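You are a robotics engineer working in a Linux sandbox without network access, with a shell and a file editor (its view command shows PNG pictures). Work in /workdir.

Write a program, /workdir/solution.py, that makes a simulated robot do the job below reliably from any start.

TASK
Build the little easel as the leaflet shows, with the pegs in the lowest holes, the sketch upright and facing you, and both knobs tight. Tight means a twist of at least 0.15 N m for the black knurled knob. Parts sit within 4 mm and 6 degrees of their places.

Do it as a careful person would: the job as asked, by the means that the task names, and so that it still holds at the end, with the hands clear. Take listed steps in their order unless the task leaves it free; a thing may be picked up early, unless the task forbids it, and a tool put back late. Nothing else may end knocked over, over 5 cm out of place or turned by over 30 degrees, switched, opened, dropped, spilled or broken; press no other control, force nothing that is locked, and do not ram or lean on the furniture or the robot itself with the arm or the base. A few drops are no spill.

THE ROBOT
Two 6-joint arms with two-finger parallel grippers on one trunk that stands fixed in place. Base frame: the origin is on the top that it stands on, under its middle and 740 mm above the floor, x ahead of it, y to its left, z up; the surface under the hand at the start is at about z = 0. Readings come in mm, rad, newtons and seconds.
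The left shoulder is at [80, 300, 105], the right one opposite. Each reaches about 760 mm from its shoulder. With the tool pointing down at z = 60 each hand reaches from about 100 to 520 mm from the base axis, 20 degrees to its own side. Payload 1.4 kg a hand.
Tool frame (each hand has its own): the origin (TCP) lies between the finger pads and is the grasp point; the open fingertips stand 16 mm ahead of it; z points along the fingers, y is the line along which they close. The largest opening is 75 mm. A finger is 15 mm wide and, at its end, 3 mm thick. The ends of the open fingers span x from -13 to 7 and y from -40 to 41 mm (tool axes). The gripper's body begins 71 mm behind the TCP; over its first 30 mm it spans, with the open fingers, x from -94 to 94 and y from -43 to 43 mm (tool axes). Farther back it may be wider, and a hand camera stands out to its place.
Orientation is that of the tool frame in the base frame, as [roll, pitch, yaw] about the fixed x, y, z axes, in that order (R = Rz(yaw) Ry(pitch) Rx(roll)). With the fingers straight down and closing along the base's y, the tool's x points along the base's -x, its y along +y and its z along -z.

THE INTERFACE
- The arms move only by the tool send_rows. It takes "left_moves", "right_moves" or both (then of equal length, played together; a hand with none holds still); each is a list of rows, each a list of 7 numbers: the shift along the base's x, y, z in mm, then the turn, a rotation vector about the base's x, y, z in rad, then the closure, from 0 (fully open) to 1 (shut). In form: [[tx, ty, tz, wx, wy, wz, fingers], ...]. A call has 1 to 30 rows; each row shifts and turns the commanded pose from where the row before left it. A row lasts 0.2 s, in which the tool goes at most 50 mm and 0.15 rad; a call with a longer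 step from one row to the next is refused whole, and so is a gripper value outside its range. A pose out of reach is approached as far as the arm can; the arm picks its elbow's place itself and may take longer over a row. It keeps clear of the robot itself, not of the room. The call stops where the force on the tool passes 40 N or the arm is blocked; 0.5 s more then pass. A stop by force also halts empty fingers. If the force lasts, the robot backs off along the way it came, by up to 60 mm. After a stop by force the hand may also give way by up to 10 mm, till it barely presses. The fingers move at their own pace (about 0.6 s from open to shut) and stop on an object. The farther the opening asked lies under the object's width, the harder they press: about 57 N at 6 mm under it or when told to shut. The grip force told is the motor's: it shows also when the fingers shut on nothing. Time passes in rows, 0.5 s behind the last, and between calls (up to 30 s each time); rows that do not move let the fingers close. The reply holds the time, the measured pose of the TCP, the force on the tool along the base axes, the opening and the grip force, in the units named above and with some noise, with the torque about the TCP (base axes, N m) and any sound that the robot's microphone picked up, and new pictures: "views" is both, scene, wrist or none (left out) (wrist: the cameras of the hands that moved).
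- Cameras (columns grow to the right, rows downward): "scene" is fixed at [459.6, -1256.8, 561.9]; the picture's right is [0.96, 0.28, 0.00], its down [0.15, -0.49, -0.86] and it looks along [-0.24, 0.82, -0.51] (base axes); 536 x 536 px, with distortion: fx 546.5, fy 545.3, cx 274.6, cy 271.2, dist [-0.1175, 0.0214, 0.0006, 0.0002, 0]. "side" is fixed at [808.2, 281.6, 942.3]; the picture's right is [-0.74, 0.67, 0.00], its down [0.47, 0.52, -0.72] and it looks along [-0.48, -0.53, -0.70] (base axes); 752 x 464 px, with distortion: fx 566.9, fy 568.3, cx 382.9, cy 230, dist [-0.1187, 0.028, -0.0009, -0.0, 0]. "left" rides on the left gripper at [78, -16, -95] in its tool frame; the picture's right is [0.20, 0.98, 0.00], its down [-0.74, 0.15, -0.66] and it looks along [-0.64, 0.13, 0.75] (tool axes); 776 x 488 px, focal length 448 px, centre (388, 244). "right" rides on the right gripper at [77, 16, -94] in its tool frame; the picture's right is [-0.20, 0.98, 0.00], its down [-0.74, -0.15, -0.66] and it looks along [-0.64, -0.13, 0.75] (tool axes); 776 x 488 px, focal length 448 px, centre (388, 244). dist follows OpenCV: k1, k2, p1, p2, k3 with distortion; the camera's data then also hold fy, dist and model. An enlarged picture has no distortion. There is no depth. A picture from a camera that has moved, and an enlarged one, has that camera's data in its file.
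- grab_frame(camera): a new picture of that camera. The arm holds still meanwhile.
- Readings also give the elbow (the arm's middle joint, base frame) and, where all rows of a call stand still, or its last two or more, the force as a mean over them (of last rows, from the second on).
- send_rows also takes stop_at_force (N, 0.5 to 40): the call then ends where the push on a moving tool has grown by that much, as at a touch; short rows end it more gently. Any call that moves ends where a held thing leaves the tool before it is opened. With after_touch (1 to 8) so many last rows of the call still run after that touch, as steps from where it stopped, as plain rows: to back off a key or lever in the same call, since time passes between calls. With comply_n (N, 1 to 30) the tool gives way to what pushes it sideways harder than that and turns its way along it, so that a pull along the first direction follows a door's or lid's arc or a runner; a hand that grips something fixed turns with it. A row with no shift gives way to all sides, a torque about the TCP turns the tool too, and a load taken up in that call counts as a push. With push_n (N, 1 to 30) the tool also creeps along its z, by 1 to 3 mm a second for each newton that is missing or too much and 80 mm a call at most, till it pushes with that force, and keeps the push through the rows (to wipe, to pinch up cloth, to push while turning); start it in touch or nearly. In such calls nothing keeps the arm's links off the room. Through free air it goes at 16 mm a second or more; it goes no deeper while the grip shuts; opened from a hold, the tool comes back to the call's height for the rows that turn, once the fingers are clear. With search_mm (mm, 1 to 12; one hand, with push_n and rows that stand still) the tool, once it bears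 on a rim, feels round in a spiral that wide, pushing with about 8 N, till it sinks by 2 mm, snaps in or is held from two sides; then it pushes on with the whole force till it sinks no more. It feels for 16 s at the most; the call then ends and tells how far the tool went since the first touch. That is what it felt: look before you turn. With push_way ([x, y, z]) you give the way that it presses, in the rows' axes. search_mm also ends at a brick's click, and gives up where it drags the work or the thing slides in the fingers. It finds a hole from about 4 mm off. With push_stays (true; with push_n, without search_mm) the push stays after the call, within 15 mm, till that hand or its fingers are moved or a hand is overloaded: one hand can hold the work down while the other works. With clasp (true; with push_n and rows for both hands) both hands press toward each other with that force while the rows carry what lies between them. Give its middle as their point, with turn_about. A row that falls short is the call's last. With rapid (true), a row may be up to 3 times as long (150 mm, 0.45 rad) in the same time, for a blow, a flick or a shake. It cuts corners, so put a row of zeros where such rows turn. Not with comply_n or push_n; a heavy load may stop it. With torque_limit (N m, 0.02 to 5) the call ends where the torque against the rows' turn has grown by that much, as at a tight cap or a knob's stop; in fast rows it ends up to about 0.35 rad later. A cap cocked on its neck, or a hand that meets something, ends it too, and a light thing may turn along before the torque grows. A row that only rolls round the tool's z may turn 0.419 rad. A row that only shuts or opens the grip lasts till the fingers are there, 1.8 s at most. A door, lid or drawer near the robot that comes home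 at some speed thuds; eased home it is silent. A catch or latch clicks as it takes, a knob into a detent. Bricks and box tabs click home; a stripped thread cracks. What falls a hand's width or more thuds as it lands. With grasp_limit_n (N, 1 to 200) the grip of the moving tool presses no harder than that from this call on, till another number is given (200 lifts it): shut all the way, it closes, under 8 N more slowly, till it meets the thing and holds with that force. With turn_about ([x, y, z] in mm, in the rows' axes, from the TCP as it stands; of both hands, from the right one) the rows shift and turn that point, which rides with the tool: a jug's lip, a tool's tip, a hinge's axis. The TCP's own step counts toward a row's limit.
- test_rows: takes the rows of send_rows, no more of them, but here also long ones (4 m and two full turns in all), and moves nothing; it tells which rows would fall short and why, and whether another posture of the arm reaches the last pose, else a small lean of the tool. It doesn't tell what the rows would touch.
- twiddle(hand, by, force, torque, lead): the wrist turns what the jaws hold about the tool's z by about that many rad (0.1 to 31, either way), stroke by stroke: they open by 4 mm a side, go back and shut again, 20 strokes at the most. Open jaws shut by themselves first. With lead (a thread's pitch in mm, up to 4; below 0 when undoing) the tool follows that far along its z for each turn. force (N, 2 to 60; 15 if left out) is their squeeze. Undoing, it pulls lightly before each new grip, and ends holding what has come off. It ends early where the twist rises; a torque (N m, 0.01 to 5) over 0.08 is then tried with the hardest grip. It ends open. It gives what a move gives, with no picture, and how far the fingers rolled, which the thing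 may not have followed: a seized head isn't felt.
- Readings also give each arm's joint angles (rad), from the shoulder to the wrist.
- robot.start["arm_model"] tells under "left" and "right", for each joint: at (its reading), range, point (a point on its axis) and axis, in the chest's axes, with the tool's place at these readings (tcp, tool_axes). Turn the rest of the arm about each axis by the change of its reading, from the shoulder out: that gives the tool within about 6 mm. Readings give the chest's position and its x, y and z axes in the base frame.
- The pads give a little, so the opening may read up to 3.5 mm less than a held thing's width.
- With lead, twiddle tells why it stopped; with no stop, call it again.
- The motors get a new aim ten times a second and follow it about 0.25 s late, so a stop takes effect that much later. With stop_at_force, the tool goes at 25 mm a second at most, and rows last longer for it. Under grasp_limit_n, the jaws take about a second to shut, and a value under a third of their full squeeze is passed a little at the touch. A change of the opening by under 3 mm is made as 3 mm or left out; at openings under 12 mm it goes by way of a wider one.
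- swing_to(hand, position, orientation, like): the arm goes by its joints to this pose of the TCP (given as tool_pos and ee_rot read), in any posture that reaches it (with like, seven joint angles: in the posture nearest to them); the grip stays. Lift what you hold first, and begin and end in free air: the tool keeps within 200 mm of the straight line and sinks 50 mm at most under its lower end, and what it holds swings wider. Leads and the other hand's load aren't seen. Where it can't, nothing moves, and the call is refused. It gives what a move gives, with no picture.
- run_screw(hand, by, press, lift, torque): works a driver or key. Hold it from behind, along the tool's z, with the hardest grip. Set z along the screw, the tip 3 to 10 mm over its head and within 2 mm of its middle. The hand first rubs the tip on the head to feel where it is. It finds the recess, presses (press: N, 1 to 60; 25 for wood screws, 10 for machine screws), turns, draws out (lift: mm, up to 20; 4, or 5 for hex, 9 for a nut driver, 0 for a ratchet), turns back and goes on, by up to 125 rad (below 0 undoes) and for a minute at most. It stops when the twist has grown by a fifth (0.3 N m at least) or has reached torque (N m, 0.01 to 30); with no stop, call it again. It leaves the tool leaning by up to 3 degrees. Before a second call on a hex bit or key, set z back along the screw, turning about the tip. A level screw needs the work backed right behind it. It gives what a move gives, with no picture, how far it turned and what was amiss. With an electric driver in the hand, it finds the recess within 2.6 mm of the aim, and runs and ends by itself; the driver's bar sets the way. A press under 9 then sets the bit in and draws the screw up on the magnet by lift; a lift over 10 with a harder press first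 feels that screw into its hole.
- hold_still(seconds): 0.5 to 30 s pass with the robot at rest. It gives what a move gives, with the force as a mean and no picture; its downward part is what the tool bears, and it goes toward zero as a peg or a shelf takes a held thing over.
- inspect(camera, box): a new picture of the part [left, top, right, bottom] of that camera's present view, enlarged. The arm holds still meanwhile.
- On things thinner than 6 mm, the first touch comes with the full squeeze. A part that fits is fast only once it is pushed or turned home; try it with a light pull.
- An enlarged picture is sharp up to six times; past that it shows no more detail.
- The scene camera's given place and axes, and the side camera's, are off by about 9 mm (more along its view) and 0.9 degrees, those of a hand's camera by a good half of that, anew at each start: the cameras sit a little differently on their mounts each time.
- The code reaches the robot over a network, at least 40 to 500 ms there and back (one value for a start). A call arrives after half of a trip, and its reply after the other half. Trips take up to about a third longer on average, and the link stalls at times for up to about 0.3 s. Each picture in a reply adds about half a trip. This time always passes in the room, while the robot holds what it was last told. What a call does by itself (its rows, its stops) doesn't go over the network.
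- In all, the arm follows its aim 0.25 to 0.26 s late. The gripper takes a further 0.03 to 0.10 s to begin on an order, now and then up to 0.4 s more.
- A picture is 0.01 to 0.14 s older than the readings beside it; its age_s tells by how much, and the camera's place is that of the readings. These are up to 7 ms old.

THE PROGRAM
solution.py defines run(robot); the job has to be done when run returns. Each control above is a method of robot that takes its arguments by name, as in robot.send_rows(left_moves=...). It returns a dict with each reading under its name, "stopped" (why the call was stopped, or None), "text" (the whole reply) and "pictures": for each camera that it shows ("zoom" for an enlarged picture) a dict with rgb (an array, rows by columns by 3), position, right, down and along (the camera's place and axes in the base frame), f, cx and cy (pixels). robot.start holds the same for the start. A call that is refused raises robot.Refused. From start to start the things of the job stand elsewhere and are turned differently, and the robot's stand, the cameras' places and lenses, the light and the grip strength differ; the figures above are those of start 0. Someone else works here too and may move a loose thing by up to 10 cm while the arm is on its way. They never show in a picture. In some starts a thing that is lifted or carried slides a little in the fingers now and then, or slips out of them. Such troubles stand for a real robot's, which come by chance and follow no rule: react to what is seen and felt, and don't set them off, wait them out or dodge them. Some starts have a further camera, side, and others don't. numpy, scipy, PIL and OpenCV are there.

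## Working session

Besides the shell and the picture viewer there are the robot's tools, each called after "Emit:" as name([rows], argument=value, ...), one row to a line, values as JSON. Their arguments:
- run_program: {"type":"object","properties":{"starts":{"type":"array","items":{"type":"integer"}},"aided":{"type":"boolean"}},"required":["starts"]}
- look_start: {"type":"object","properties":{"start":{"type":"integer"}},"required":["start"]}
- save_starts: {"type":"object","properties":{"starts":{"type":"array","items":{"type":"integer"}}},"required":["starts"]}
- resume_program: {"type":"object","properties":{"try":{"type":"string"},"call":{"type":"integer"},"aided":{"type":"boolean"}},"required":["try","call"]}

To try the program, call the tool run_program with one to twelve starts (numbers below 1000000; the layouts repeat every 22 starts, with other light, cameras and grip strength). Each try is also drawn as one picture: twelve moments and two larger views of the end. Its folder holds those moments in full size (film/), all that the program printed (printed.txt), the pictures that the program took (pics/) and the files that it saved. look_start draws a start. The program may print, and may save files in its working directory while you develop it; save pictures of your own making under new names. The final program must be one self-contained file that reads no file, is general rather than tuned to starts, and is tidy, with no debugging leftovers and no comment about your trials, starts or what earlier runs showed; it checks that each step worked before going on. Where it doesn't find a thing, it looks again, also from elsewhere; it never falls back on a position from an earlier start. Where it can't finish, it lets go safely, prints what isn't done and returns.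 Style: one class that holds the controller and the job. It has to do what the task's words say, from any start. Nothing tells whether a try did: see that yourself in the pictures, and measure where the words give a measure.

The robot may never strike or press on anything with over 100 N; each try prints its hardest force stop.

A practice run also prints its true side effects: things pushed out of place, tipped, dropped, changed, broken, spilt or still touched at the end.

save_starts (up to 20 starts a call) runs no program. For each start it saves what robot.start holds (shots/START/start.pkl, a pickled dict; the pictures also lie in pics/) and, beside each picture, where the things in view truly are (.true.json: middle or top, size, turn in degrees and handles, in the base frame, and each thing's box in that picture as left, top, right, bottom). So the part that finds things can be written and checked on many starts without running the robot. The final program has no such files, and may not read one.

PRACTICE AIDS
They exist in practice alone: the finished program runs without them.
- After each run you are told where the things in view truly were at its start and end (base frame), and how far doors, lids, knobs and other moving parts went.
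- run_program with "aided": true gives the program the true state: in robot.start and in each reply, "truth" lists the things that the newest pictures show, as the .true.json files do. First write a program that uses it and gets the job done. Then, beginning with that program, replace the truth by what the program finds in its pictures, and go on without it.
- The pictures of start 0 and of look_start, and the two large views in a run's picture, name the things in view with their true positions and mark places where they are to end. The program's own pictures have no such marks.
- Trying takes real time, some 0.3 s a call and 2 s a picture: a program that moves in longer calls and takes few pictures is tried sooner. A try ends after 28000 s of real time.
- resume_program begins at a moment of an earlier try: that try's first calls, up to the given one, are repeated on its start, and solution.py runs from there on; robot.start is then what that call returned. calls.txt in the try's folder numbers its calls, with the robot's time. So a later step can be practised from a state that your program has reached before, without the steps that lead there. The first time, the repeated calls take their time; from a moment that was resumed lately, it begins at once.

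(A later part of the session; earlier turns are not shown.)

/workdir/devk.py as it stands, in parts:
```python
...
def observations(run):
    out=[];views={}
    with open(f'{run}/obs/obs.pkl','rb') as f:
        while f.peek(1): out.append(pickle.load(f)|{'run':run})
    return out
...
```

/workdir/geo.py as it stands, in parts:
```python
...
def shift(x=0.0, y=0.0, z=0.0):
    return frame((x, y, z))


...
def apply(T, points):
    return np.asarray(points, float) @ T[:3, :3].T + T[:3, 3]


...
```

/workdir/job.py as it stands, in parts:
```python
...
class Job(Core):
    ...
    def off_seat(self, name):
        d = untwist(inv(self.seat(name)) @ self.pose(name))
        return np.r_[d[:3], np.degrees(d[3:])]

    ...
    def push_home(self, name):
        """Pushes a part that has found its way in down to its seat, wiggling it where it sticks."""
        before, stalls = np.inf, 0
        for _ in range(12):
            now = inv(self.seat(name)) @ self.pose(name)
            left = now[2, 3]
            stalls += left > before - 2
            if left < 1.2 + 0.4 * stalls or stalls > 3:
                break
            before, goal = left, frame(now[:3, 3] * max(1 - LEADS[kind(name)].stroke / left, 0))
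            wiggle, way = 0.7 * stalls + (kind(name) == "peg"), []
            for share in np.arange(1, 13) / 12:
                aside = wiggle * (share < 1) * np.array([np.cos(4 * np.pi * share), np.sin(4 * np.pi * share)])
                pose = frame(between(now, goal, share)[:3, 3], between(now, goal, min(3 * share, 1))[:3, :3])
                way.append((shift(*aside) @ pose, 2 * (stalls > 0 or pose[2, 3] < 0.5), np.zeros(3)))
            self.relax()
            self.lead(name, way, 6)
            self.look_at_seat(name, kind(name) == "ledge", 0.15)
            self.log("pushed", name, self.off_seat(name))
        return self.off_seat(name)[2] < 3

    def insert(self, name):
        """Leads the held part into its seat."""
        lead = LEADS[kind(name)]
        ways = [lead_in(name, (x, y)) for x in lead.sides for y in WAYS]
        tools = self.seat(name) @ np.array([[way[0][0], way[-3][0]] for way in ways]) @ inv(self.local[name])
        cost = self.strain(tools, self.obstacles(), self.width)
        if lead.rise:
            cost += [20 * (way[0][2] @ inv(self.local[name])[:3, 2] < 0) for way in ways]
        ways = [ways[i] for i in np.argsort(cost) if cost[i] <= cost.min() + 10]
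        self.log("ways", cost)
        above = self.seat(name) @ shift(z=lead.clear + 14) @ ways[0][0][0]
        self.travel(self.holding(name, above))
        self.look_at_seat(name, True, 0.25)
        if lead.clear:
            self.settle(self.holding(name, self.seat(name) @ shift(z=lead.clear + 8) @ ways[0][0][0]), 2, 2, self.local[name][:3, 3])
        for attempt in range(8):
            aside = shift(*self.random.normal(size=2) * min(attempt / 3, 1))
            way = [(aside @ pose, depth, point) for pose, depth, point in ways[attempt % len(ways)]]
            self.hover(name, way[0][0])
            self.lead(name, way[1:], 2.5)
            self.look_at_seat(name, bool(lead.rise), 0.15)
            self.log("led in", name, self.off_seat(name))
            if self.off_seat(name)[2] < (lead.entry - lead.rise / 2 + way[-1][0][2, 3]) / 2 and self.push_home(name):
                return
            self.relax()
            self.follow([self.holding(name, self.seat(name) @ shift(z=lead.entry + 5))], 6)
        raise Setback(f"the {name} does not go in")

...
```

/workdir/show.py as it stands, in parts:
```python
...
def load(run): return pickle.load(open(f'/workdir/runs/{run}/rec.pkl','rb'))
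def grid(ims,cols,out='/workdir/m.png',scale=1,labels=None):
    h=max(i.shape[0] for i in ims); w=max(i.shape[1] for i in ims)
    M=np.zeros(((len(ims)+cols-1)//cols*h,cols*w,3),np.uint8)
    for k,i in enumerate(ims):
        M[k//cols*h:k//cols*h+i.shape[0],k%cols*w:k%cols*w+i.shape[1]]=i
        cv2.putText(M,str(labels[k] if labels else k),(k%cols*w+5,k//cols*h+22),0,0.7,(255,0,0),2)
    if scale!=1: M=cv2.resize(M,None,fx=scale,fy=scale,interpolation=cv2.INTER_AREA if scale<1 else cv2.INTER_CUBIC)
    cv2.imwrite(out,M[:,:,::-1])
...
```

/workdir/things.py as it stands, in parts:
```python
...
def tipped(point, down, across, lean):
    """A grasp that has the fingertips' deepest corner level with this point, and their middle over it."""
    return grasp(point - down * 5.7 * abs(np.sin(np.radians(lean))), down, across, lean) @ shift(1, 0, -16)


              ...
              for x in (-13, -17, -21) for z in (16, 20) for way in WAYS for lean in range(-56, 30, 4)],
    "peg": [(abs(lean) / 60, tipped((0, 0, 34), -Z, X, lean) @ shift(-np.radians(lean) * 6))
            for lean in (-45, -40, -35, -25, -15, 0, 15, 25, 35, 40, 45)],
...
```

View /workdir/start0/pics/000_scene.png

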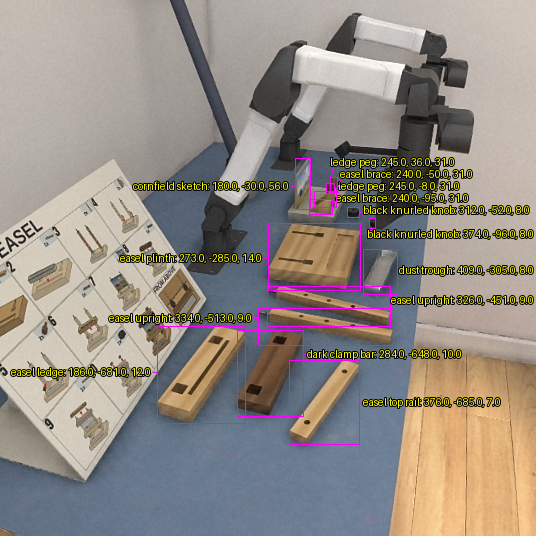

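View /workdir/start0/pics/000_side.png

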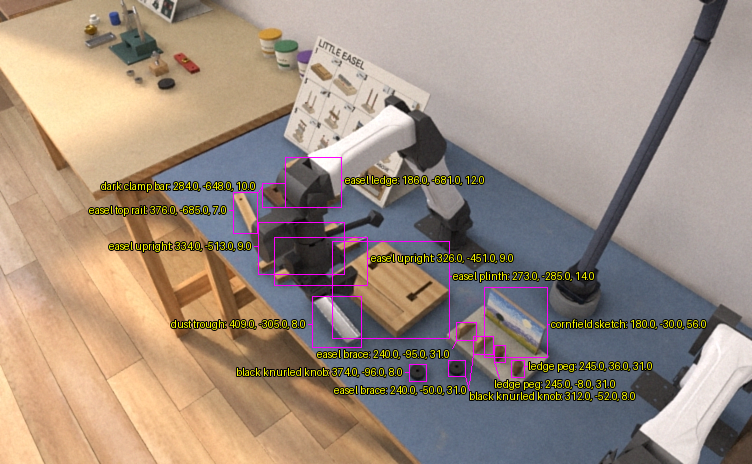

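```bash
cd /workdir && ls runs runs/019_start0 && grep -v "see " runs/019_start0/log.txt | cut -c1-220 | head -120
```

```text
runs:
003_start8
004_start4
005_start8
006_start0
007_start0
008_start9
009_start0
009_start3
010_start0
010_start3
011_start0
011_start5
012_start0
013_start0
014_start0
015_start0
016_start0
017_start0
018_start0
019_start0

runs/019_start0:
calls.txt
ck_peg1.pkl
film
film.png
log.txt
obs
ov
pics
printed.txt
raw.pkl
solution.py
STEP peg 1
slide upright 1 20 [ 396.69 -252.68 -100.  ] [ 0.   -9.27 81.63]
#185 t297 r 30r [-122.5 -282.    49.1] [-27.6  -8.   22.4] c0.57  -> [ 275.1 -451.1  130.9] F [ 2.6 -0.9  1.7] T [-0.05 -0.05 -0.06] w 32.2 g 0.1 
#186 t300 r 13r [ 17.6 125.7  -8.6] [11.7 -7.6 44.7] c0.57  -> [ 292.6 -326.6  120.9] F [ 0.5 -1.2 -2.1] T [-0.09  0.   -0.09] w 32.2 g 0.2 
#187 grab_frame {'camera': 'right'}
#188 t302 r 5r [ 16.   16.4 -26.1] [-0.   0.   0.9] c0.57  -> [ 307.4 -305.3   95.7] F [-2.3 -2.   2.3] T [0.09 0.   0.05] w 32.2 g 0.0 
#189 grab_frame {'camera': 'right'}
#190 t304 r 5r [ 18.1   6.6 -10.3] [-0.5 -0.1 -1.3] c0.57  -> [ 325.6 -299.    85.4] F [-1.7 -2.4  2.4] T [0.06 0.06 0.08] w 32.2 g 0.1 
#191 t305 r 1r [0. 0. 0.] [0. 0. 0.] c1.00 {'grasp_limit_n': 200} -> [ 325.9 -299.3   85.3] F [-4.6  1.5  1.3] T [-0.07  0.14  0.09] w 17.0 g 56.7 
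#192 t310 r 22r [ 4.9 54.3  7.3] [  2.6  -3.  -44.2] c1.00  -> [ 332.6 -234.6   93.5] F [-1.1 -1.8 -2.1] T [-0.12 -0.2   0.67] w 17.4 g 57.5 
#193 t312 r 4r [-1.9 -8.5 -0.3] [-0.3 -0.2 -3.4] c1.00  -> [ 331.8 -242.3   93.5] F [-3.3 -1.2  1. ] T [0.01 0.08 0.43] w 17.4 g 57.3 
#194 t313 r 2r [ 3.2 10.9  1.1] [ 1.3 -0.2  3.1] c1.00  -> [ 332.6 -241.6   93.6] F [-5.1  1.3  1.7] T [-0.03  0.14  0.13] w 17.4 g 56.8 
#195 t314 r 1r [0. 0. 0.] [0. 0. 0.] c0.57 {'grasp_limit_n': 200} -> [ 332.8 -242.8   94. ] F [-1.7 -0.9 -1. ] T [0.01 0.   0.11] w 32.2 g 0.0 
#196 t315 r 5r [-38.9   6.5  21.4] [ 0.2 -0.3  0.2] c0.57  -> [ 294.4 -236.3  115.6] F [ 1.1 -0.6 -3. ] T [ 0.08 -0.03  0.09] w 32.2 g 0.1 
#197 grab_frame {'camera': 'right'}
#198 t323 r 30r [-27.4 194.7 -17.5] [-17.8  51.4 123.6] c0.57  -> [267.7 -43.8  96.4] F [-5.1 -2.1 -2.1] T [-0.02 -0.06 -0.06] w 32.2 g 0.1 
#199 t324 r 2r [0. 0. 0.] [0. 0. 0.] c0.57  -> [266.6 -43.   96.8] F [-3.7 -2.3 -1.3] T [-0.08 -0.1  -0.05] w 32.2 g 0.1 
#200 grab_frame {'camera': 'right'}
#201 t326 r 5r [ -6.4  17.2 -30. ] [0.1 1.2 0.8] c0.57  -> [259.6 -29.   68.3] F [-2.  -2.3  0.9] T [-0.1  -0.04  0.02] w 32.2 g 0.0 
#202 grab_frame {'camera': 'right'}
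#203 t328 r 6r [ -6.9  16.2 -18.3] [ 0.8 -0.1 -0.6] c0.57  -> [252.6 -11.9  49.5] F [ 1.6 -0.2  1.3] T [-0.09 -0.01  0.02] w 32.2 g 0.1 
#204 t329 r 3r [-0.4 -2.   0.2] [ 0.  -0.1 -0.3] c0.57  -> [251.4 -12.9  48.3] F [5.6 2.2 0.1] T [-0.04  0.02  0.04] w 32.2 g 0.0 
#205 t330 r 3r [ 0.5 -1.4  1. ] [ 0.  -0.2  0. ] c0.57  -> [252.6 -14.   48.6] F [ 3.1  2.3 -0.9] T [-0.07 -0.04  0.01] w 32.2 g 0.0 
#206 t331 r 1r [0. 0. 0.] [0. 0. 0.] c1.00 {'grasp_limit_n': 200} -> [253. -14.  49.] F [ 5.2  3.4 -0.5] T [-0.01  0.02  0.  ] w 16.6 g 56.9 
#207 t333 r 7r [-0.2 -0.2 40.1] [ 0. -0.  0.] c1.00  -> [254.3 -13.5  87.4] F [ 0.4  0.8 -3.6] T [ 0.02 -0.08 -0.01] w 16.6 g 57.3 
ways [0.6  0.42 0.42 0.42]
#208 t340 r 30r [ 166.6 -272.8  326. ] [  12.6   -6.  -101.4] c1.00  -> [ 419.8 -289.   412.6] F [ 2.1 -0.6  0.8] T [-0.02  0.03 -0.06] w 16.6 g 57.0 
#209 t347 r 30r [ -83.9  -27.9 -325.7] [ 64.3 108.6 -53.8] c1.00  -> [ 334.9 -315.6   88.5] F [-0.4  2.4  2.1] T [-0.12  0.01  0.07] w 16.6 g 56.7 
#210 t349 r 6r [-12.6   4.2 -10.8] [ 3.8  7.8 -3.9] c1.00  -> [ 323.4 -311.3   77.5] F [0.  0.8 1.6] T [-0.07 -0.05  0.06] w 16.6 g 57.4 
#211 grab_frame {'camera': 'right'}
#212 inspect {'camera': 'scene', 'box': [310, 181, 399, 270]}
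#213 inspect {'camera': 'side', 'box': [308, 255, 450, 342]}
#214 t352 r 4r [ 0.2 17.1 -4.4] [1.2 1.3 0.4] c1.00  -> [ 319.5 -293.3   73.9] F [ 1.4 -3.9 -0.7] T [-0.02  0.06  0.06] w 16.6 g 57.2 
#215 t354 r 3r [ 4.  -0.9 -0. ] [-0.6 -0.8  0.2] c1.00  -> [ 325.2 -294.2   74.1] F [-0.7 -0.9  0.1] T [0.   0.05 0.09] w 16.6 g 56.6 
#216 grab_frame {'camera': 'right'}
#217 inspect {'camera': 'scene', 'box': [310, 180, 399, 270]}
#218 inspect {'camera': 'side', 'box': [309, 256, 450, 343]}
hover peg 1 [-0.94  1.56  1.  ]
#219 t357 r 3r [-0.9  0.8 -0.4] [-0.4 -0.1  0.1] c1.00  -> [ 324.3 -293.3   72.8] F [ 3.1 -5.2 -1.8] T [-0.02  0.05  0.05] w 16.6 g 57.4 
#220 grab_frame {'camera': 'right'}
hover peg 1 [0.84 0.71 0.34]
#221 t359 r 3r [-0.3  0.3  1. ] [-0.4 -0.2  0.2] c1.00  -> [ 324.5 -292.6   73.7] F [ 0.3 -2.4 -2.7] T [0.   0.03 0.02] w 16.6 g 56.8 
#222 t362 r 15r [2.9 7.2 1.8] [-3.4  0.3  3. ] c1.00  -> [ 328.  -285.8   75.8] F [-3.   1.4 -1.9] T [ 0.02 -0.09  0.05] w 16.6 g 56.9 
#223 grab_frame {'camera': 'right'}
led in peg 1 [-0.41  0.23 28.49 -0.04  0.08  1.33]
#224 t364 r 1r [ 1.2 -0.9  0.8] [-0.3 -0.4  0.3] c1.00  -> [ 328.1 -286.7   76.3] F [ 0.6 -0.5 -2.1] T [ 0.01 -0.05  0.04] w 16.6 g 56.8 
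#225 t367 r 14r [ 1.3  8.8 -0.1] [-0.   1.2 -0.2] c1.00  -> [ 328.4 -278.    76.4] F [-0.2 -1.8 -1.6] T [-0.03  0.06  0.07] w 16.6 g 57.3 
#226 grab_frame {'camera': 'right'}
pushed peg 1 [ 0.    0.16 21.03 -0.48 -0.45 -0.84]
#227 t371 r 14r [-0.2  8.1 -0.3] [-0.3 -0.8 -0.3] c1.00  -> [ 329.3 -270.6   76.2] F [ 4.7 -3.4 -1.3] T [-0.08  0.07  0.06] w 16.6 g 56.7 
#228 grab_frame {'camera': 'right'}
pushed peg 1 [ 0.26  0.22 13.46 -0.32 -0.81 -0.15]
#229 t373 r 1r [ 0.3 -1.5  0.5] [-0.7  0.1  0.1] c1.00  -> [ 329.3 -271.2   76.9] F [ 0.  -1.6 -2.6] T [-0.02  0.    0.07] w 16.6 g 57.3 
#230 t376 r 14r [ 0.8  8.8 -0.6] [ 0.7 -0.3 -0.4] c1.00  -> [ 330.6 -262.4   76. ] F [ 2.4 -2.9 -0.7] T [-0.07  0.06  0.02] w 16.6 g 57.1 
#231 grab_frame {'camera': 'right'}
pushed peg 1 [ 0.9   0.19  4.54 -0.31 -1.56  0.08]
#232 t380 r 14r [0.3 5.7 1.4] [1.5 0.5 0. ] c1.00  -> [ 330.8 -258.6   76. ] F [-2.2 -4.7 -1.9] T [ 0.04  0.07 -0.01] w 16.6 g 56.8 
#233 grab_frame {'camera': 'right'}
pushed peg 1 [ 0.34  0.13  2.87 -0.54  0.1  -0.26]
#234 t382 r 1r [ 0.4 -2.7 -1.2] [-1.5  0.2  0.3] c1.00  -> [ 331.3 -259.2   75.9] F [-0.9 -2.9 -2.8] T [ 0.1   0.01 -0.01] w 16.6 g 57.4 
#235 t385 r 14r [-0.5  4.9  1.9] [ 0.5 -0.2 -0.6] c1.00  -> [ 331.2 -257.4   76.2] F [ 1.  -4.2 -1. ] T [0.06 0.03 0.01] w 16.6 g 57.2 
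#236 grab_frame {'camera': 'right'}
pushed peg 1 [ 0.63  0.08  2.98 -0.65 -0.69  0.5 ]
#237 t387 r 1r [ 0.9 -3.5 -1.4] [-1.3 -0.2  0.1] c1.00  -> [ 331.3 -258.5   76.5] F [ 2.1 -2.5 -3.6] T [ 0.05  0.02 -0.05] w 16.6 g 57.5 
#238 t390 r 14r [-0.5  5.   1.6] [ 1.3  0.5 -0.7] c1.00  -> [ 331.1 -255.1   76.1] F [-5.3 -0.6 -2.2] T [ 0.03 -0.05 -0.01] w 16.6 g 57.0 
#239 grab_frame {'camera': 'right'}
pushed peg 1 [ 0.79 -0.04  2.98 -0.9  -0.86  0.41]
#240 t392 r 1r [ 0.9 -2.8 -1.7] [-1.4 -0.2  0.1] c1.00  -> [ 331.4 -255.5   76.3] F [-2.2 -1.1 -2.6] T [ 0.06 -0.07  0.01] w 16.6 g 57.3 
#241 t395 r 14r [-0.5  4.9  1.6] [ 1.5  0.4 -0.9] c1.00  -> [ 332.1 -252.9   76.4] F [-6.1  1.4 -2.5] T [ 0.06 -0.06 -0.02] w 16.6 g 57.1 
#242 grab_frame {'camera': 'right'}
pushed peg 1 [ 0.84 -0.09  3.12 -1.23 -1.12  0.29]
#243 t397 r 1r [ 1.6 -2.7 -1.3] [-1.6 -0.1  0.3] c1.00  -> [ 332.5 -253.2   76.6] F [-3.  -0.1 -3.6] T [ 0.06 -0.12  0.02] w 16.6 g 56.7 
#244 t399 r 8r [ -6.4 -32.1   1. ] [ 1.3  0.4 -1. ] c1.00  -> [ 327.7 -285.    77.7] F [-3.5  7.6 -3.2] T [-0.06  0.    0.2 ] w 16.6 g 57.3 
#245 t400 r 3r [1.2 0.1 2.2] [-1.9  1.   2.3] c1.00  -> [ 329.5 -286.8   79.2] F [-5.7  3.6 -3. ] T [ 0.14 -0.09  0.09] w 16.6 g 57.1 
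#246 t401 r 3r [-0.3  1.3  0.6] [0.1 0.2 0.4] c1.00  -> [ 329.9 -286.2   79.4] F [-3.8  3.1 -2.5] T [0.   0.   0.12] w 16.6 g 56.7 
#247 t402 r 3r [-0.5  0.8  0.6] [ 0.1 -0.3  0. ] c1.00  -> [ 329.4 -285.7   79.8] F [ 4.9 -4.6 -2. ] T [-0.01  0.03  0.15] w 16.6 g 56.8 
#248 grab_frame {'camera': 'right'}
#249 inspect {'camera': 'scene', 'box': [311, 179, 401, 268]}
#250 inspect {'camera': 'side', 'box': [311, 259, 453, 346]}
   wider plinth
hover peg 1 [ -1.06   0.94 -30.46]
#251 t406 r 4r [  1.5 -22.9   0.7] [-0.1 -0.2  4.9] c1.00  -> [ 332.6 -306.9   80.6] F [-4.2  6.5 -3.8] T [ 0.14 -0.06  0.05] w 16.6 g 57.2 
#252 t407 r 3r [-0.2 -7.5  0.6] [-0.3  0.6  1.7] c1.00  -> [ 333.5 -315.4   81. ] F [-3.5  6.6 -2.4] T [ 0.09 -0.01  0.1 ] w 16.6 g 56.8 
#253 grab_frame {'camera': 'right'}
   wider plinth
hover peg 1 [ -2.8    2.34 -30.85]
#254 t410 r 4r [  3.2 -23.2  -1.2] [0.3 0.2 4.9] c1.00  -> [ 337.3 -336.8   82.5] F [-3.6  7.  -2.6] T [ 0.13 -0.02  0.02] w 16.6 g 57.0 
#255 t411 r 3r [ 1.1 -7.7 -1.5] [-0.4 -0.   1.5] c1.00  -> [ 337.7 -340.8   82.8] F [-4.6  6.6 -0.7] T [ 0.16 -0.05  0.03] w 16.6 g 57.0 
#256 grab_frame {'camera': 'right'}
   wider plinth
hover peg 1 [ -3.82   2.16 -30.52]
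#257 t412 r 4r [  5.3 -22.6  -2. ] [0.3 0.2 4.4] c1.00  -> [ 337.5 -340.9   82.8] F [-3.8  6.8 -1.1] T [ 0.15 -0.07  0.01] w 16.6 g 57.4 
   TEXT right hand out of reach, approached as far as the arm can: row 1 (row 1: joint 4 at its end (1 is at the shoulder); short by 12.0 mm and 0.035 rad)
#258 t413 r 23r [  5.3 -22.5  -4. ] [3.3 0.8 2.9] c1.00  -> [ 337.  -341.4   82.1] F [-3.5  7.1 -0.5] T [0.13 0.02 0.06] w 16.6 g 56.8 
   TEXT right hand out of reach, approached as far as the arm can: row 2 (row 2: joint 4 at its end (1 is at the shoulder); short by 4.0 mm and 0.017 rad)
#259 grab_frame {'camera': 'right'}
   wider upright 1
led in peg 1 [ 0.96  0.97  4.89  2.21 -2.99 -0.89]
#260 t415 r 3r [-5.2 21.9  3.6] [-3.  -0.3 -2.6] c1.00  -> [ 330.  -324.4   83.4] F [ 3.1 -7.8 -0.3] T [ 0.28  0.02 -0.02] w 16.6 g 56.8 
#261 t419 r 14r [-0.5  5.8  1.1] [ 3.5 -0.1  2.4] c1.00  -> [ 329.4 -320.5   82.2] F [ 1.7 -6.  -1.3] T [ 0.11  0.   -0.15] w 16.6 g 56.7 
#262 grab_frame {'camera': 'right'}
   wider plinth
pushed peg 1 [ 1.4  -0.53  3.33 -2.54 -1.97 -0.3 ]
#263 t421 r 3r [-7.2 15.2 -1.2] [-4.8 -0.6 -2.1] c1.00  -> [ 323.2 -304.5   84.4] F [ 3.1 -8.7  1.1] T [ 0.29  0.01 -0.22] w 16.6 g 57.2 
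#264 t424 r 14r [-2.3  4.9  1.4] [ 2.5  0.  -2.5] c1.00  -> [ 320.2 -301.4   82.1] F [-1.3 -4.5 -1.1] T [ 0.14 -0.01 -0.15] w 16.6 g 57.1 
#265 grab_frame {'camera': 'right'}
   wider plinth
pushed peg 1 [ 2.16 -0.93  3.02 -3.42 -3.53 -0.92]
#266 t426 r 2r [-6.5 14.  -1.2] [-4.8  0.1 -2.1] c1.00  -> [ 315.5 -284.1   86.1] F [ 2.8 -7.8  0.9] T [ 0.28 -0.04 -0.25] w 16.6 g 57.4 
#267 t429 r 14r [-2.7  4.7  0.7] [ 4.1 -0.8 -3.4] c1.00  -> [ 311.3 -282.1   81.8] F [-3.5 -1.5 -1.7] T [ 0.21 -0.03 -0.15] w 16.6 g 57.1 
#268 grab_frame {'camera': 'right'}
   wider plinth
pushed peg 1 [ 2.07 -0.97  3.06 -3.47 -3.71 -0.75]
#269 t431 r 2r [-6.2 14.5 -1.1] [-4.9  0.4 -2.3] c1.00  -> [ 307.6 -265.9   85.6] F [ 3.4 -8.2  2.3] T [ 0.3  -0.06 -0.2 ] w 16.6 g 57.4 
#270 t435 r 14r [-2.2  4.9  0.4] [ 4.3 -1.1 -3.4] c1.00  -> [ 302.4 -262.7   81.7] F [-5.3 -0.4 -3.1] T [ 0.19 -0.09 -0.15] w 16.6 g 57.2 
#271 grab_frame {'camera': 'right'}
   wider plinth
pushed peg 1 [ 2.53 -1.07  3.2  -3.58 -4.23 -0.6 ]
#272 t436 r 3r [-6.9 14.5 -0.5] [-5.   0.6 -2.4] c1.00  -> [ 298.5 -246.9   85.5] F [ 3.8 -7.7  1.4] T [ 0.31 -0.05 -0.11] w 16.6 g 56.9 
#273 t439 r 8r [-10.2 -31.7   0.6] [ 4.3 -1.2 -3.1] c1.00  -> [ 285.4 -278.7   81.8] F [-1.1  5.8 -2.3] T [0.03 0.   0.05] w 16.6 g 57.0 
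```

```bash
cd /workdir && python3 - <<'E'
import cv2
from show import grid
ims=[]
for n in ('0231_right','0233_right','0236_right','0242_right'):
    im=cv2.imread(f'runs/019_start0/obs/{n}.png')[:,:,::-1]
    print(im.shape)
    ims.append(im)
grid(ims,2)
E
cat runs/019_start0/printed.txt | tail -20
```

```text
(488, 776, 3)
(488, 776, 3)
(488, 776, 3)
(488, 776, 3)
peg 1 TRUE[  8.9 -59.2  70. ] err[-6.4 -7.9  6.5] yaw179 tilt92
CK peg1 call 308 t 486 real 452 send 345 grab 55 insp 22
Traceback (most recent call last):
  File "solution.py", line 19, in run
    b.log('STEP',n); b.step(n); b.log(n,b.off_seat(n)); b.check([n]); b.save(n.replace(' ',''))
                     ~~~~~~^^^
  File "/workdir/job.py", line 354, in step
    self.insert(name)
    ~~~~~~~~~~~^^^^^^
  File "/workdir/job.py", line 264, in insert
    raise Setback(f"the {name} does not go in")
core.Setback: the peg 2 does not go in
```

View /workdir/m.png

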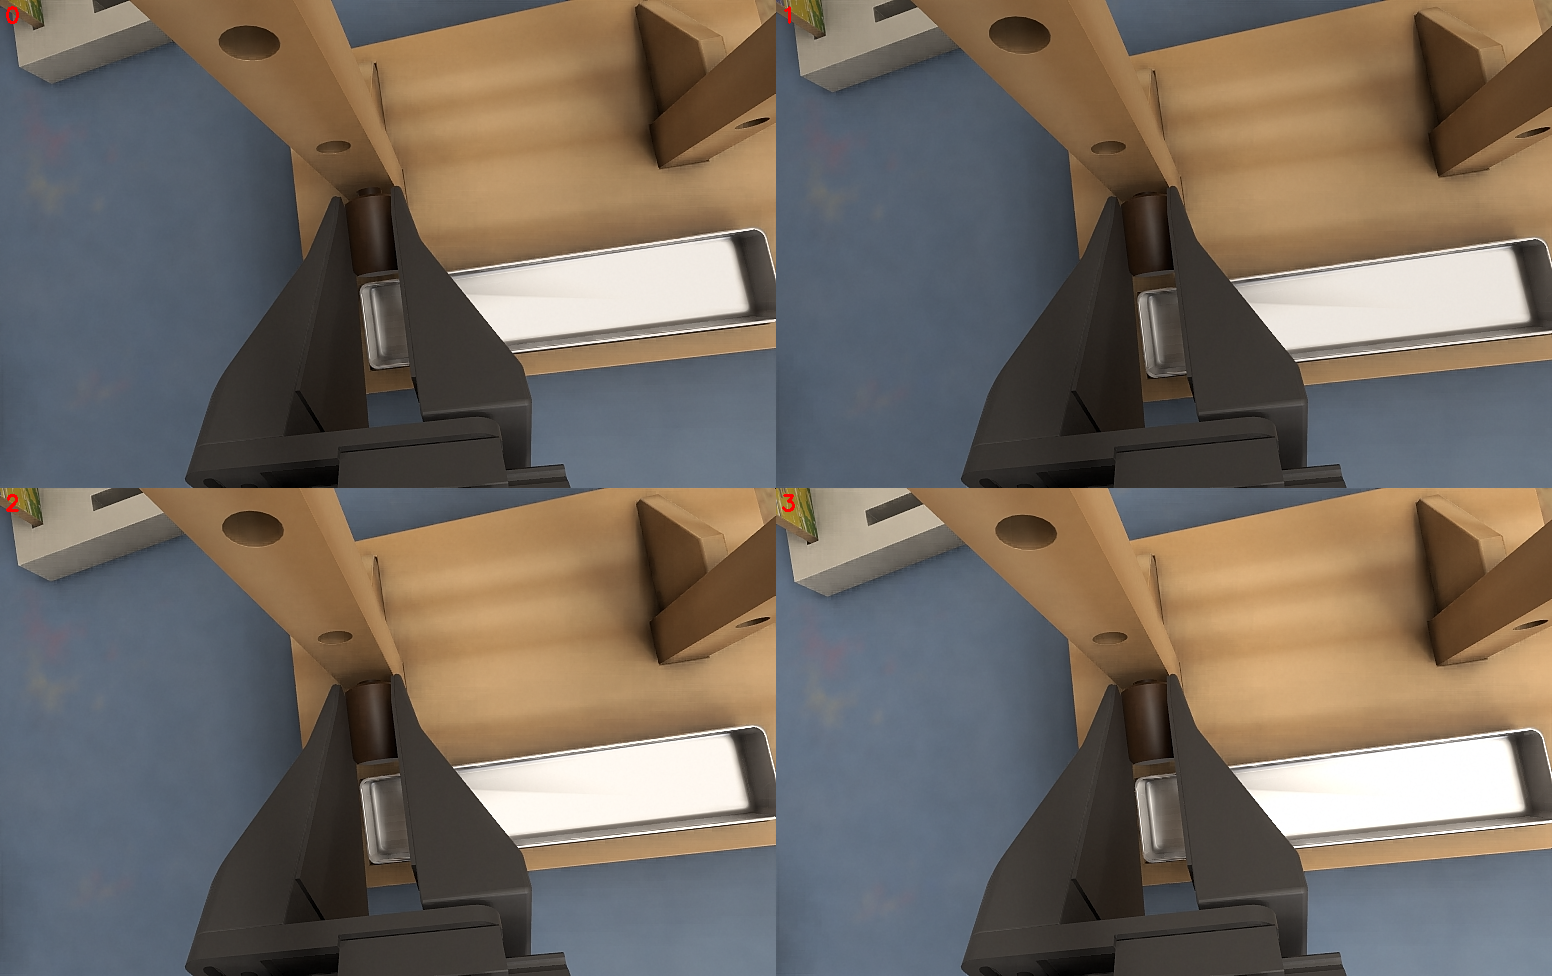

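```bash
cd /workdir && python3 - <<'E'
import cv2,pickle,glob
from show import grid
with open('runs/019_start0/raw.pkl','rb') as f:
    while f.peek(1):
        n,name,kw,r=pickle.load(f)
        if n in(230,232,235): print(n,{k:v for k,v in r.items() if not k.startswith(('left','chest'))})
fs=sorted(glob.glob('runs/019_start0/obs/*.png'))
fs=[f for f in fs if 'right' not in f]
print([f[-15:] for f in fs])
ims=[cv2.imread(f)[:,:,::-1] for f in fs[4:10]]
grid(ims,3,labels=[f[-15:] for f in fs[4:10]],scale=.7)
E
grep -n "^23[0-9]\|^ *23[0-9]" runs/019_start0/calls.txt | cut -c1-250
```

```text
230 {'stopped': None, 'time_s': 376.2, 'right_tool_pos': [330.6, -262.4, 76.0], 'right_ee_rot': [-3.126, -0.791, 1.501], 'right_force': [2.4, -2.9, -0.7], 'right_mean force': [2.45, -3.4, -1.46], 'right_ft_torque': [-0.07, 0.06, 0.02], 'right_gripper_width': 16.6, 'right_grasp_force': 57.1, 'right_joint angles': [-0.401, 0.276, 0.0, 2.065, 1.136, 0.841, 1.105], 'right_elbow': [144.9, -336.0, 358.9], "right joints allow a turn about the tool's z of": [0.873, -3.316]}
232 {'stopped': None, 'time_s': 380.3, 'right_tool_pos': [330.8, -258.6, 76.0], 'right_ee_rot': [-3.117, -0.801, 1.494], 'right_force': [-2.2, -4.7, -1.9], 'right_mean force': [-1.28, -4.88, -1.74], 'right_ft_torque': [0.04, 0.07, -0.01], 'right_gripper_width': 16.6, 'right_grasp_force': 56.8, 'right_joint angles': [-0.391, 0.279, 0.0, 2.07, 1.133, 0.829, 1.114], 'right_elbow': [146.0, -335.0, 358.9], "right joints allow a turn about the tool's z of": [0.873, -3.316]}
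235 {'stopped': None, 'time_s': 385.4, 'right_tool_pos': [331.2, -257.4, 76.2], 'right_ee_rot': [-3.127, -0.789, 1.494], 'right_force': [1.0, -4.2, -1.0], 'right_mean force': [1.36, -4.84, -1.12], 'right_ft_torque': [0.06, 0.03, 0.01], 'right_gripper_width': 16.6, 'right_grasp_force': 57.2, 'right_joint angles': [-0.384, 0.26, 0.0, 2.08, 1.114, 0.834, 1.136], 'right_elbow': [140.9, -333.0, 360.1], "right joints allow a turn about the tool's z of": [0.873, -3.491]}
['/0212_scene.png', 's/0213_side.png', '/0217_scene.png', 's/0218_side.png', '/0249_scene.png', 's/0250_side.png', '/0278_scene.png', 's/0279_side.png', '/0308_scene.png', '/0323_scene.png', 's/0324_side.png', '/0328_scene.png', 's/0329_side.png', '/0357_scene.png', 's/0358_side.png', '/0373_scene.png', 's/0374_side.png', '/0389_scene.png', 's/0390_side.png', '/0402_scene.png', 's/0403_side.png', '/0439_scene.png', 's/0440_side.png', '/0453_scene.png', 's/0454_side.png', '/0467_scene.png', 's/0468_side.png']
230:230 376.2 s send_rows
231:231 376.2 s grab_frame
232:232 380.3 s send_rows
233:233 380.3 s grab_frame
234:234 381.9 s send_rows
235:235 385.4 s send_rows
236:236 385.4 s grab_frame
237:237 386.9 s send_rows
238:238 390.3 s send_rows
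239:239 390.4 s grab_frame
```

View /workdir/m.png

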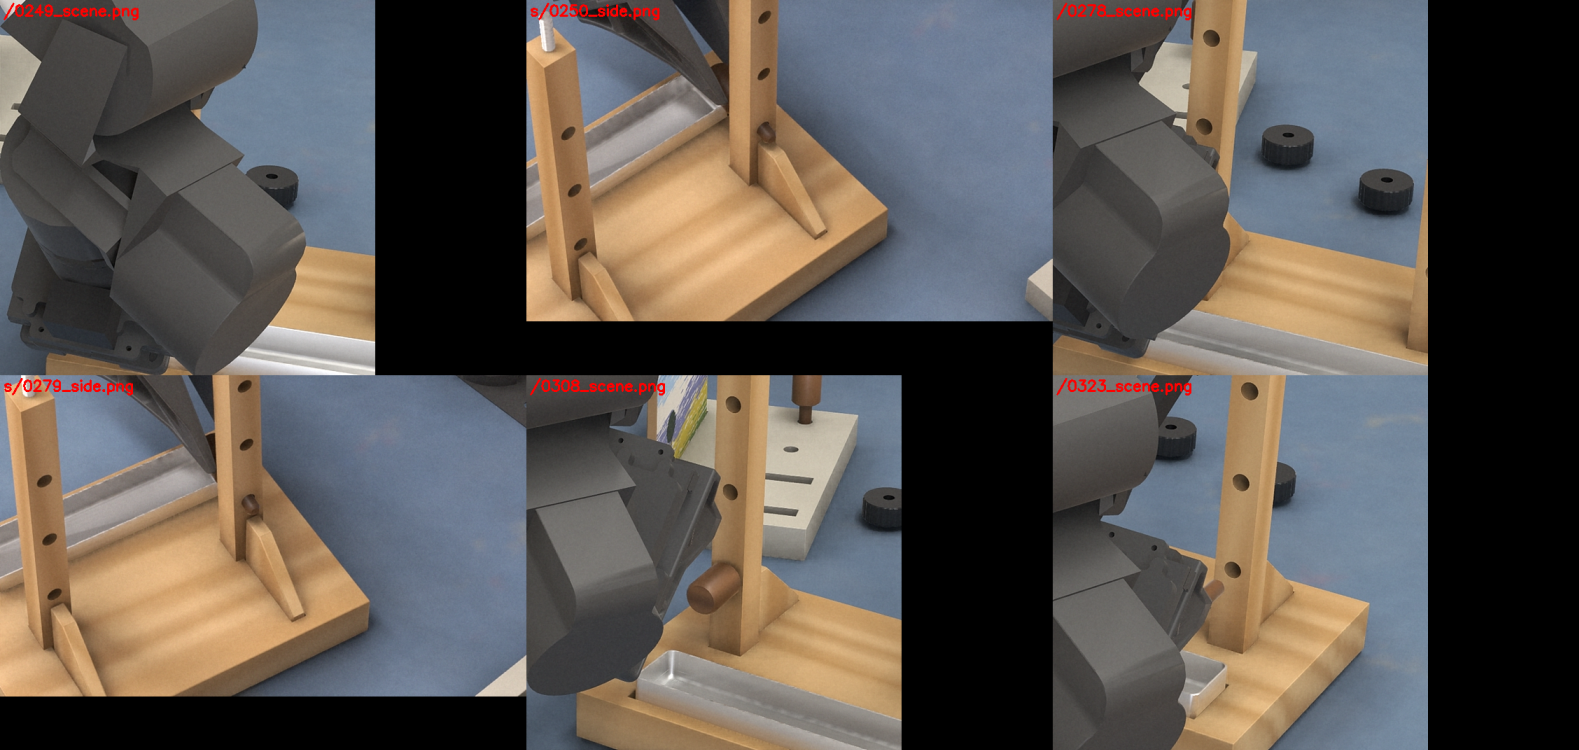

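```bash
cd /workdir && python3 - <<'E'
from devk import *
n,d=pickle.load(open('runs/019_start0/ck_peg1.pkl','rb'))
M=d['local']['right']
obs=observations('runs/019_start0')
by={}
for o in obs: by.setdefault(o['id'],{})[o['name']]=o
for k,v in by.items():
    if 'right' in k and 'peg 1' in v and 210<int(k[:4])<275:
        P=M@v['peg 1']['found']['pose']
        tips=apply(inv(P),[[4.5,9,16],[-7,9,16],[4.5,-9,16],[-7,-9,16]])
        U=v['upright 1']['found']['pose']; rel=inv(U)@v['peg 1']['found']['pose']
        print(k,tips[:,2].round(1),'peg tip in upright',rel[:3,3].round(1),'share',round(v['peg 1']['found']['share'],2),v['peg 1']['found']['pieces'])
im=cv2.imread('runs/019_start0/obs/0236_right.png')[150:310,300:440]
im2=cv2.imread('runs/019_start0/obs/0253_right.png')[150:310,300:440]
im3=cv2.imread('runs/019_start0/obs/0228_right.png')[150:310,300:440]
g=lambda i:cv2.resize((255*(i/255)**.6).astype('u1'),None,fx=3.6,fy=3.6,interpolation=cv2.INTER_CUBIC)
cv2.imwrite('m.png',np.hstack([g(im3),g(im),g(im2)]))
E
```

```text
0211_right [29.5 36.9 29.5 36.9] peg tip in upright [30.5  3.2 69.8] share 0.95 39
0216_right [29.4 36.8 29.4 36.8] peg tip in upright [14.1  2.5 66.7] share 0.95 39
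0220_right [29.4 36.8 29.4 36.8] peg tip in upright [13.6  1.6 65.3] share 0.92 39
0223_right [29.4 36.8 29.4 36.8] peg tip in upright [ 6.5  0.2 65.8] share 0.97 30
0226_right [29.4 36.9 29.4 36.8] peg tip in upright [-1.   0.2 65.4] share 1.0 26
0228_right [29.4 36.9 29.4 36.8] peg tip in upright [-8.6  0.2 65.2] share 0.95 22
0231_right [29.4 36.8 29.4 36.8] peg tip in upright [-17.5   0.3  64.6] share 0.94 18
0233_right [29.5 36.8 29.4 36.8] peg tip in upright [-19.1   0.2  65.1] share 0.94 16
0236_right [29.5 36.8 29.4 36.8] peg tip in upright [-19.    0.1  64.8] share 0.89 18
0239_right [29.5 36.8 29.4 36.8] peg tip in upright [-19.    0.   64.7] share 0.89 18
0242_right [29.5 36.8 29.4 36.8] peg tip in upright [-18.9  -0.   64.7] share 0.89 18
0248_right [29.5 36.9 29.5 36.8] peg tip in upright [14.  -2.5 64. ] share 0.44 39
0253_right [29.5 36.9 29.5 36.8] peg tip in upright [-17.8   1.3  67.9] share 0.94 18
0256_right [29.5 36.9 29.4 36.8] peg tip in upright [-17.5   1.1  68.8] share 0.94 18
0259_right [29.5 36.9 29.4 36.8] peg tip in upright [-17.1   1.   64.2] share 0.89 18
0262_right [29.5 36.9 29.4 36.9] peg tip in upright [-18.6  -0.5  64.2] share 0.89 18
0265_right [29.4 36.8 29.3 36.8] peg tip in upright [-18.9  -0.9  63.5] share 0.94 17
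0268_right [29.3 36.8 29.3 36.8] peg tip in upright [-18.9  -1.   63.5] share 0.94 17
0271_right [29.3 36.8 29.2 36.8] peg tip in upright [-18.8  -1.1  63. ] share 0.91 11
```

View /workdir/m.png

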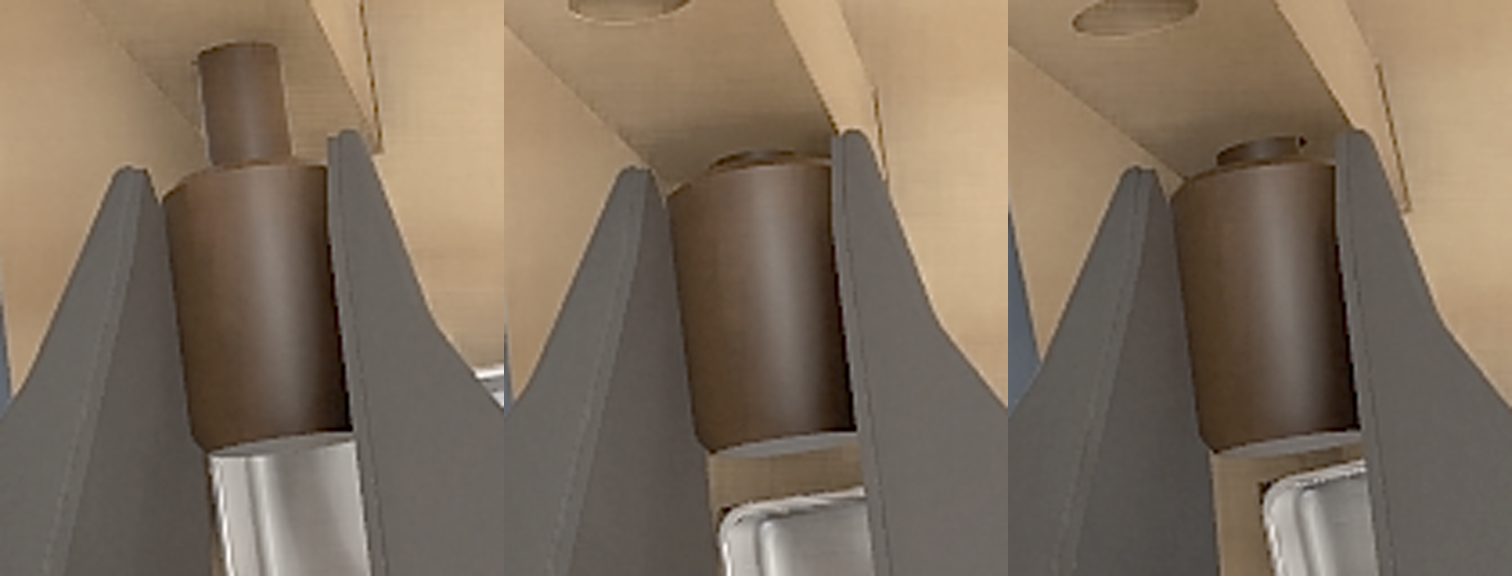

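```bash
cd /workdir
python3 - <<'E'
from things import *
from matplotlib.path import Path
E
python3 - <<'E'
from things import *
poly=np.array([(4.5,16),(-7,16),(-31,-11),(-62,-45),(5,-45)],np.float32)
for lean in (-45,-35,-15,0,15,35,45):
    out=[]
    for y in (-6,-4,-2,0,2,4,6):
        G=tipped((0,y,36),-Z,X,lean); zs=np.arange(31,54,.5); p=apply(inv(G),np.c_[0*zs,0*zs,zs])
        ins=zs[[cv2.pointPolygonTest(poly,(float(a),float(b)),False)>0 for a,b in p[:,[0,2]]]]
        out.append(f'{y}:{ins.min():.0f}-{ins.max():.0f}' if len(ins) else f'{y}:-')
    print(lean,out,apply(G,[[4.5,0,16],[-7,0,16]])[:,2].round(1))
E
```

```text
-45 ['-6:38-54', '-4:36-54', '-2:38-54', '0:40-54', '2:42-54', '4:44-48', '6:-'] [36.1 44.3]
-35 ['-6:38-54', '-4:36-54', '-2:38-54', '0:40-54', '2:41-54', '4:42-54', '6:52-54'] [36.1 42.7]
-15 ['-6:39-54', '-4:36-54', '-2:37-54', '0:38-54', '2:38-54', '4:39-54', '6:40-54'] [36.1 39. ]
0 ['-6:-', '-4:36-54', '-2:36-54', '0:36-54', '2:36-54', '4:36-54', '6:36-54'] [36. 36.]
15 ['-6:-', '-4:39-44', '-2:38-52', '0:38-54', '2:37-54', '4:36-54', '6:36-54'] [38.9 35.9]
35 ['-6:-', '-4:42-43', '-2:41-46', '0:40-48', '2:38-52', '4:36-54', '6:36-54'] [42.4 35.8]
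45 ['-6:-', '-4:-', '-2:42-46', '0:40-48', '2:38-50', '4:36-52', '6:36-54'] [43.9 35.8]Traceback (most recent call last):
  File "<stdin>", line 2, in <module>
ModuleNotFoundError: No module named 'matplotlib'
```

```bash
cd /workdir && python3 - <<'E'
s=open('things.py').read()
s=s.replace("tipped((0, 0, 34), -Z, X, lean) @ shift(-np.radians(lean) * 6))","tipped((0, lean / 14, 36), -Z, X, lean))")
open('things.py','w').write(s)
s=open('job.py').read()
s=s.replace("""        return self.off_seat(name)[2] < 3
""","")
s=s.replace(""" / 2 and self.push_home(name):
                return
""",""" / 2:
                return self.push_home(name)
""")
open('job.py','w').write(s)
E
```

```text
(no output)
```

Emit:
resume_program(try="018_start0", call=184, aided=true)

```text
start 0: the program ran to its end; ended at 811 s after 331 calls; force stops 0; side effects: none; picture: runs/020_start0/film.png
truly, at the start (base frame, mm): easel plinth middle [273.0, -285.0, 14.0], turned 92.0 degrees; easel upright middle [326.0, -451.0, 9.0], turned 82.0 degrees; easel brace middle [240.0, -95.0, 31.0], turned 90.0 degrees; ledge peg middle [245.0, -8.0, 31.0], turned 90.0 degrees; easel upright middle [334.0, -513.0, 9.0], turned 88.0 degrees; easel brace middle [240.0, -50.0, 31.0], turned 90.0 degrees; ledge peg middle [245.0, 36.0, 31.0], turned 90.0 degrees; dust trough middle [409.0, -305.0, 8.0], turned 84.0 degrees; easel ledge middle [186.0, -681.0, 12.0], turned 86.0 degrees; cornfield sketch middle [180.0, -30.0, 56.0], turned 90.0 degrees; dark clamp bar middle [284.0, -648.0, 10.0], turned 88.0 degrees; easel top rail middle [376.0, -685.0, 7.0], turned 75.0 degrees; black knurled knob middle [374.0, -96.0, 8.0], turned 114.0 degrees; black knurled knob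 middle [312.0, -52.0, 8.0], turned 95.0 degrees
truly, at the end (base frame, mm): easel plinth middle [403.0, -249.0, 14.0], turned -5.0 degrees; easel upright middle [344.0, -239.0, 121.0], turned 175.0 degrees; easel brace middle [347.0, -202.0, 39.0], turned -5.0 degrees; ledge peg middle [343.0, -248.0, 69.0], turned 0.0 degrees; easel upright middle [464.0, -249.0, 121.0], turned 175.0 degrees; easel brace middle [466.0, -212.0, 39.0], turned -5.0 degrees; ledge peg middle [463.0, -259.0, 69.0], turned 10.0 degrees; dust trough middle [400.0, -298.0, 31.0], turned -5.0 degrees; easel ledge middle [403.0, -253.0, 90.0], turned -5.0 degrees; cornfield sketch middle [403.0, -260.0, 137.0], turned -5.0 degrees; dark clamp bar middle [404.0, -253.0, 197.0], turned -5.0 degrees; easel top rail middle [406.0, -244.0, 222.0], turned 175.0 degrees; black knurled knob middle [374.0, -96.0, 8.0], turned 114.0 degrees; black knurled knob middle [312.0, -52.0, 8.0], turned 95.0 degrees
peg 1 TRUE[  7.9 -60.3  70. ] err[-0.   0.8 -0.7] yaw4 tilt92
CK peg1 call 237 t 382 real 213 send 156 grab 26 insp 13
peg 2 TRUE[ 9.2 60.5 70. ] err[-0.3  0.5 -1.1] yaw11 tilt92
CK peg2 call 329 t 514 real 496 send 357 grab 58 insp 42
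ledge TRUE[ 9.5  0.3 90. ] err[0.6 0.4 0.5] yaw0 tilt2
CK ledge call 389 t 608 real 698 send 490 grab 78 insp 74
sketch TRUE[ 19.5   0.1 137. ] err[-1.1 -0.4  0.3] yaw1 tilt1
CK sketch call 419 t 655 real 777 send 541 grab 88 insp 85
clamp TRUE[  9.5   0.3 197. ] err[-2.2 -0.8 -0.4] yaw1 tilt2
CK clamp call 472 t 745 real 901 send 623 grab 103 insp 99
rail TRUE[  1.3   2.6 222. ] err[-0.7  0.5  0.6] yaw-180 tilt1
CK rail call 515 t 810 real 1024 send 708 grab 118 insp 112
```

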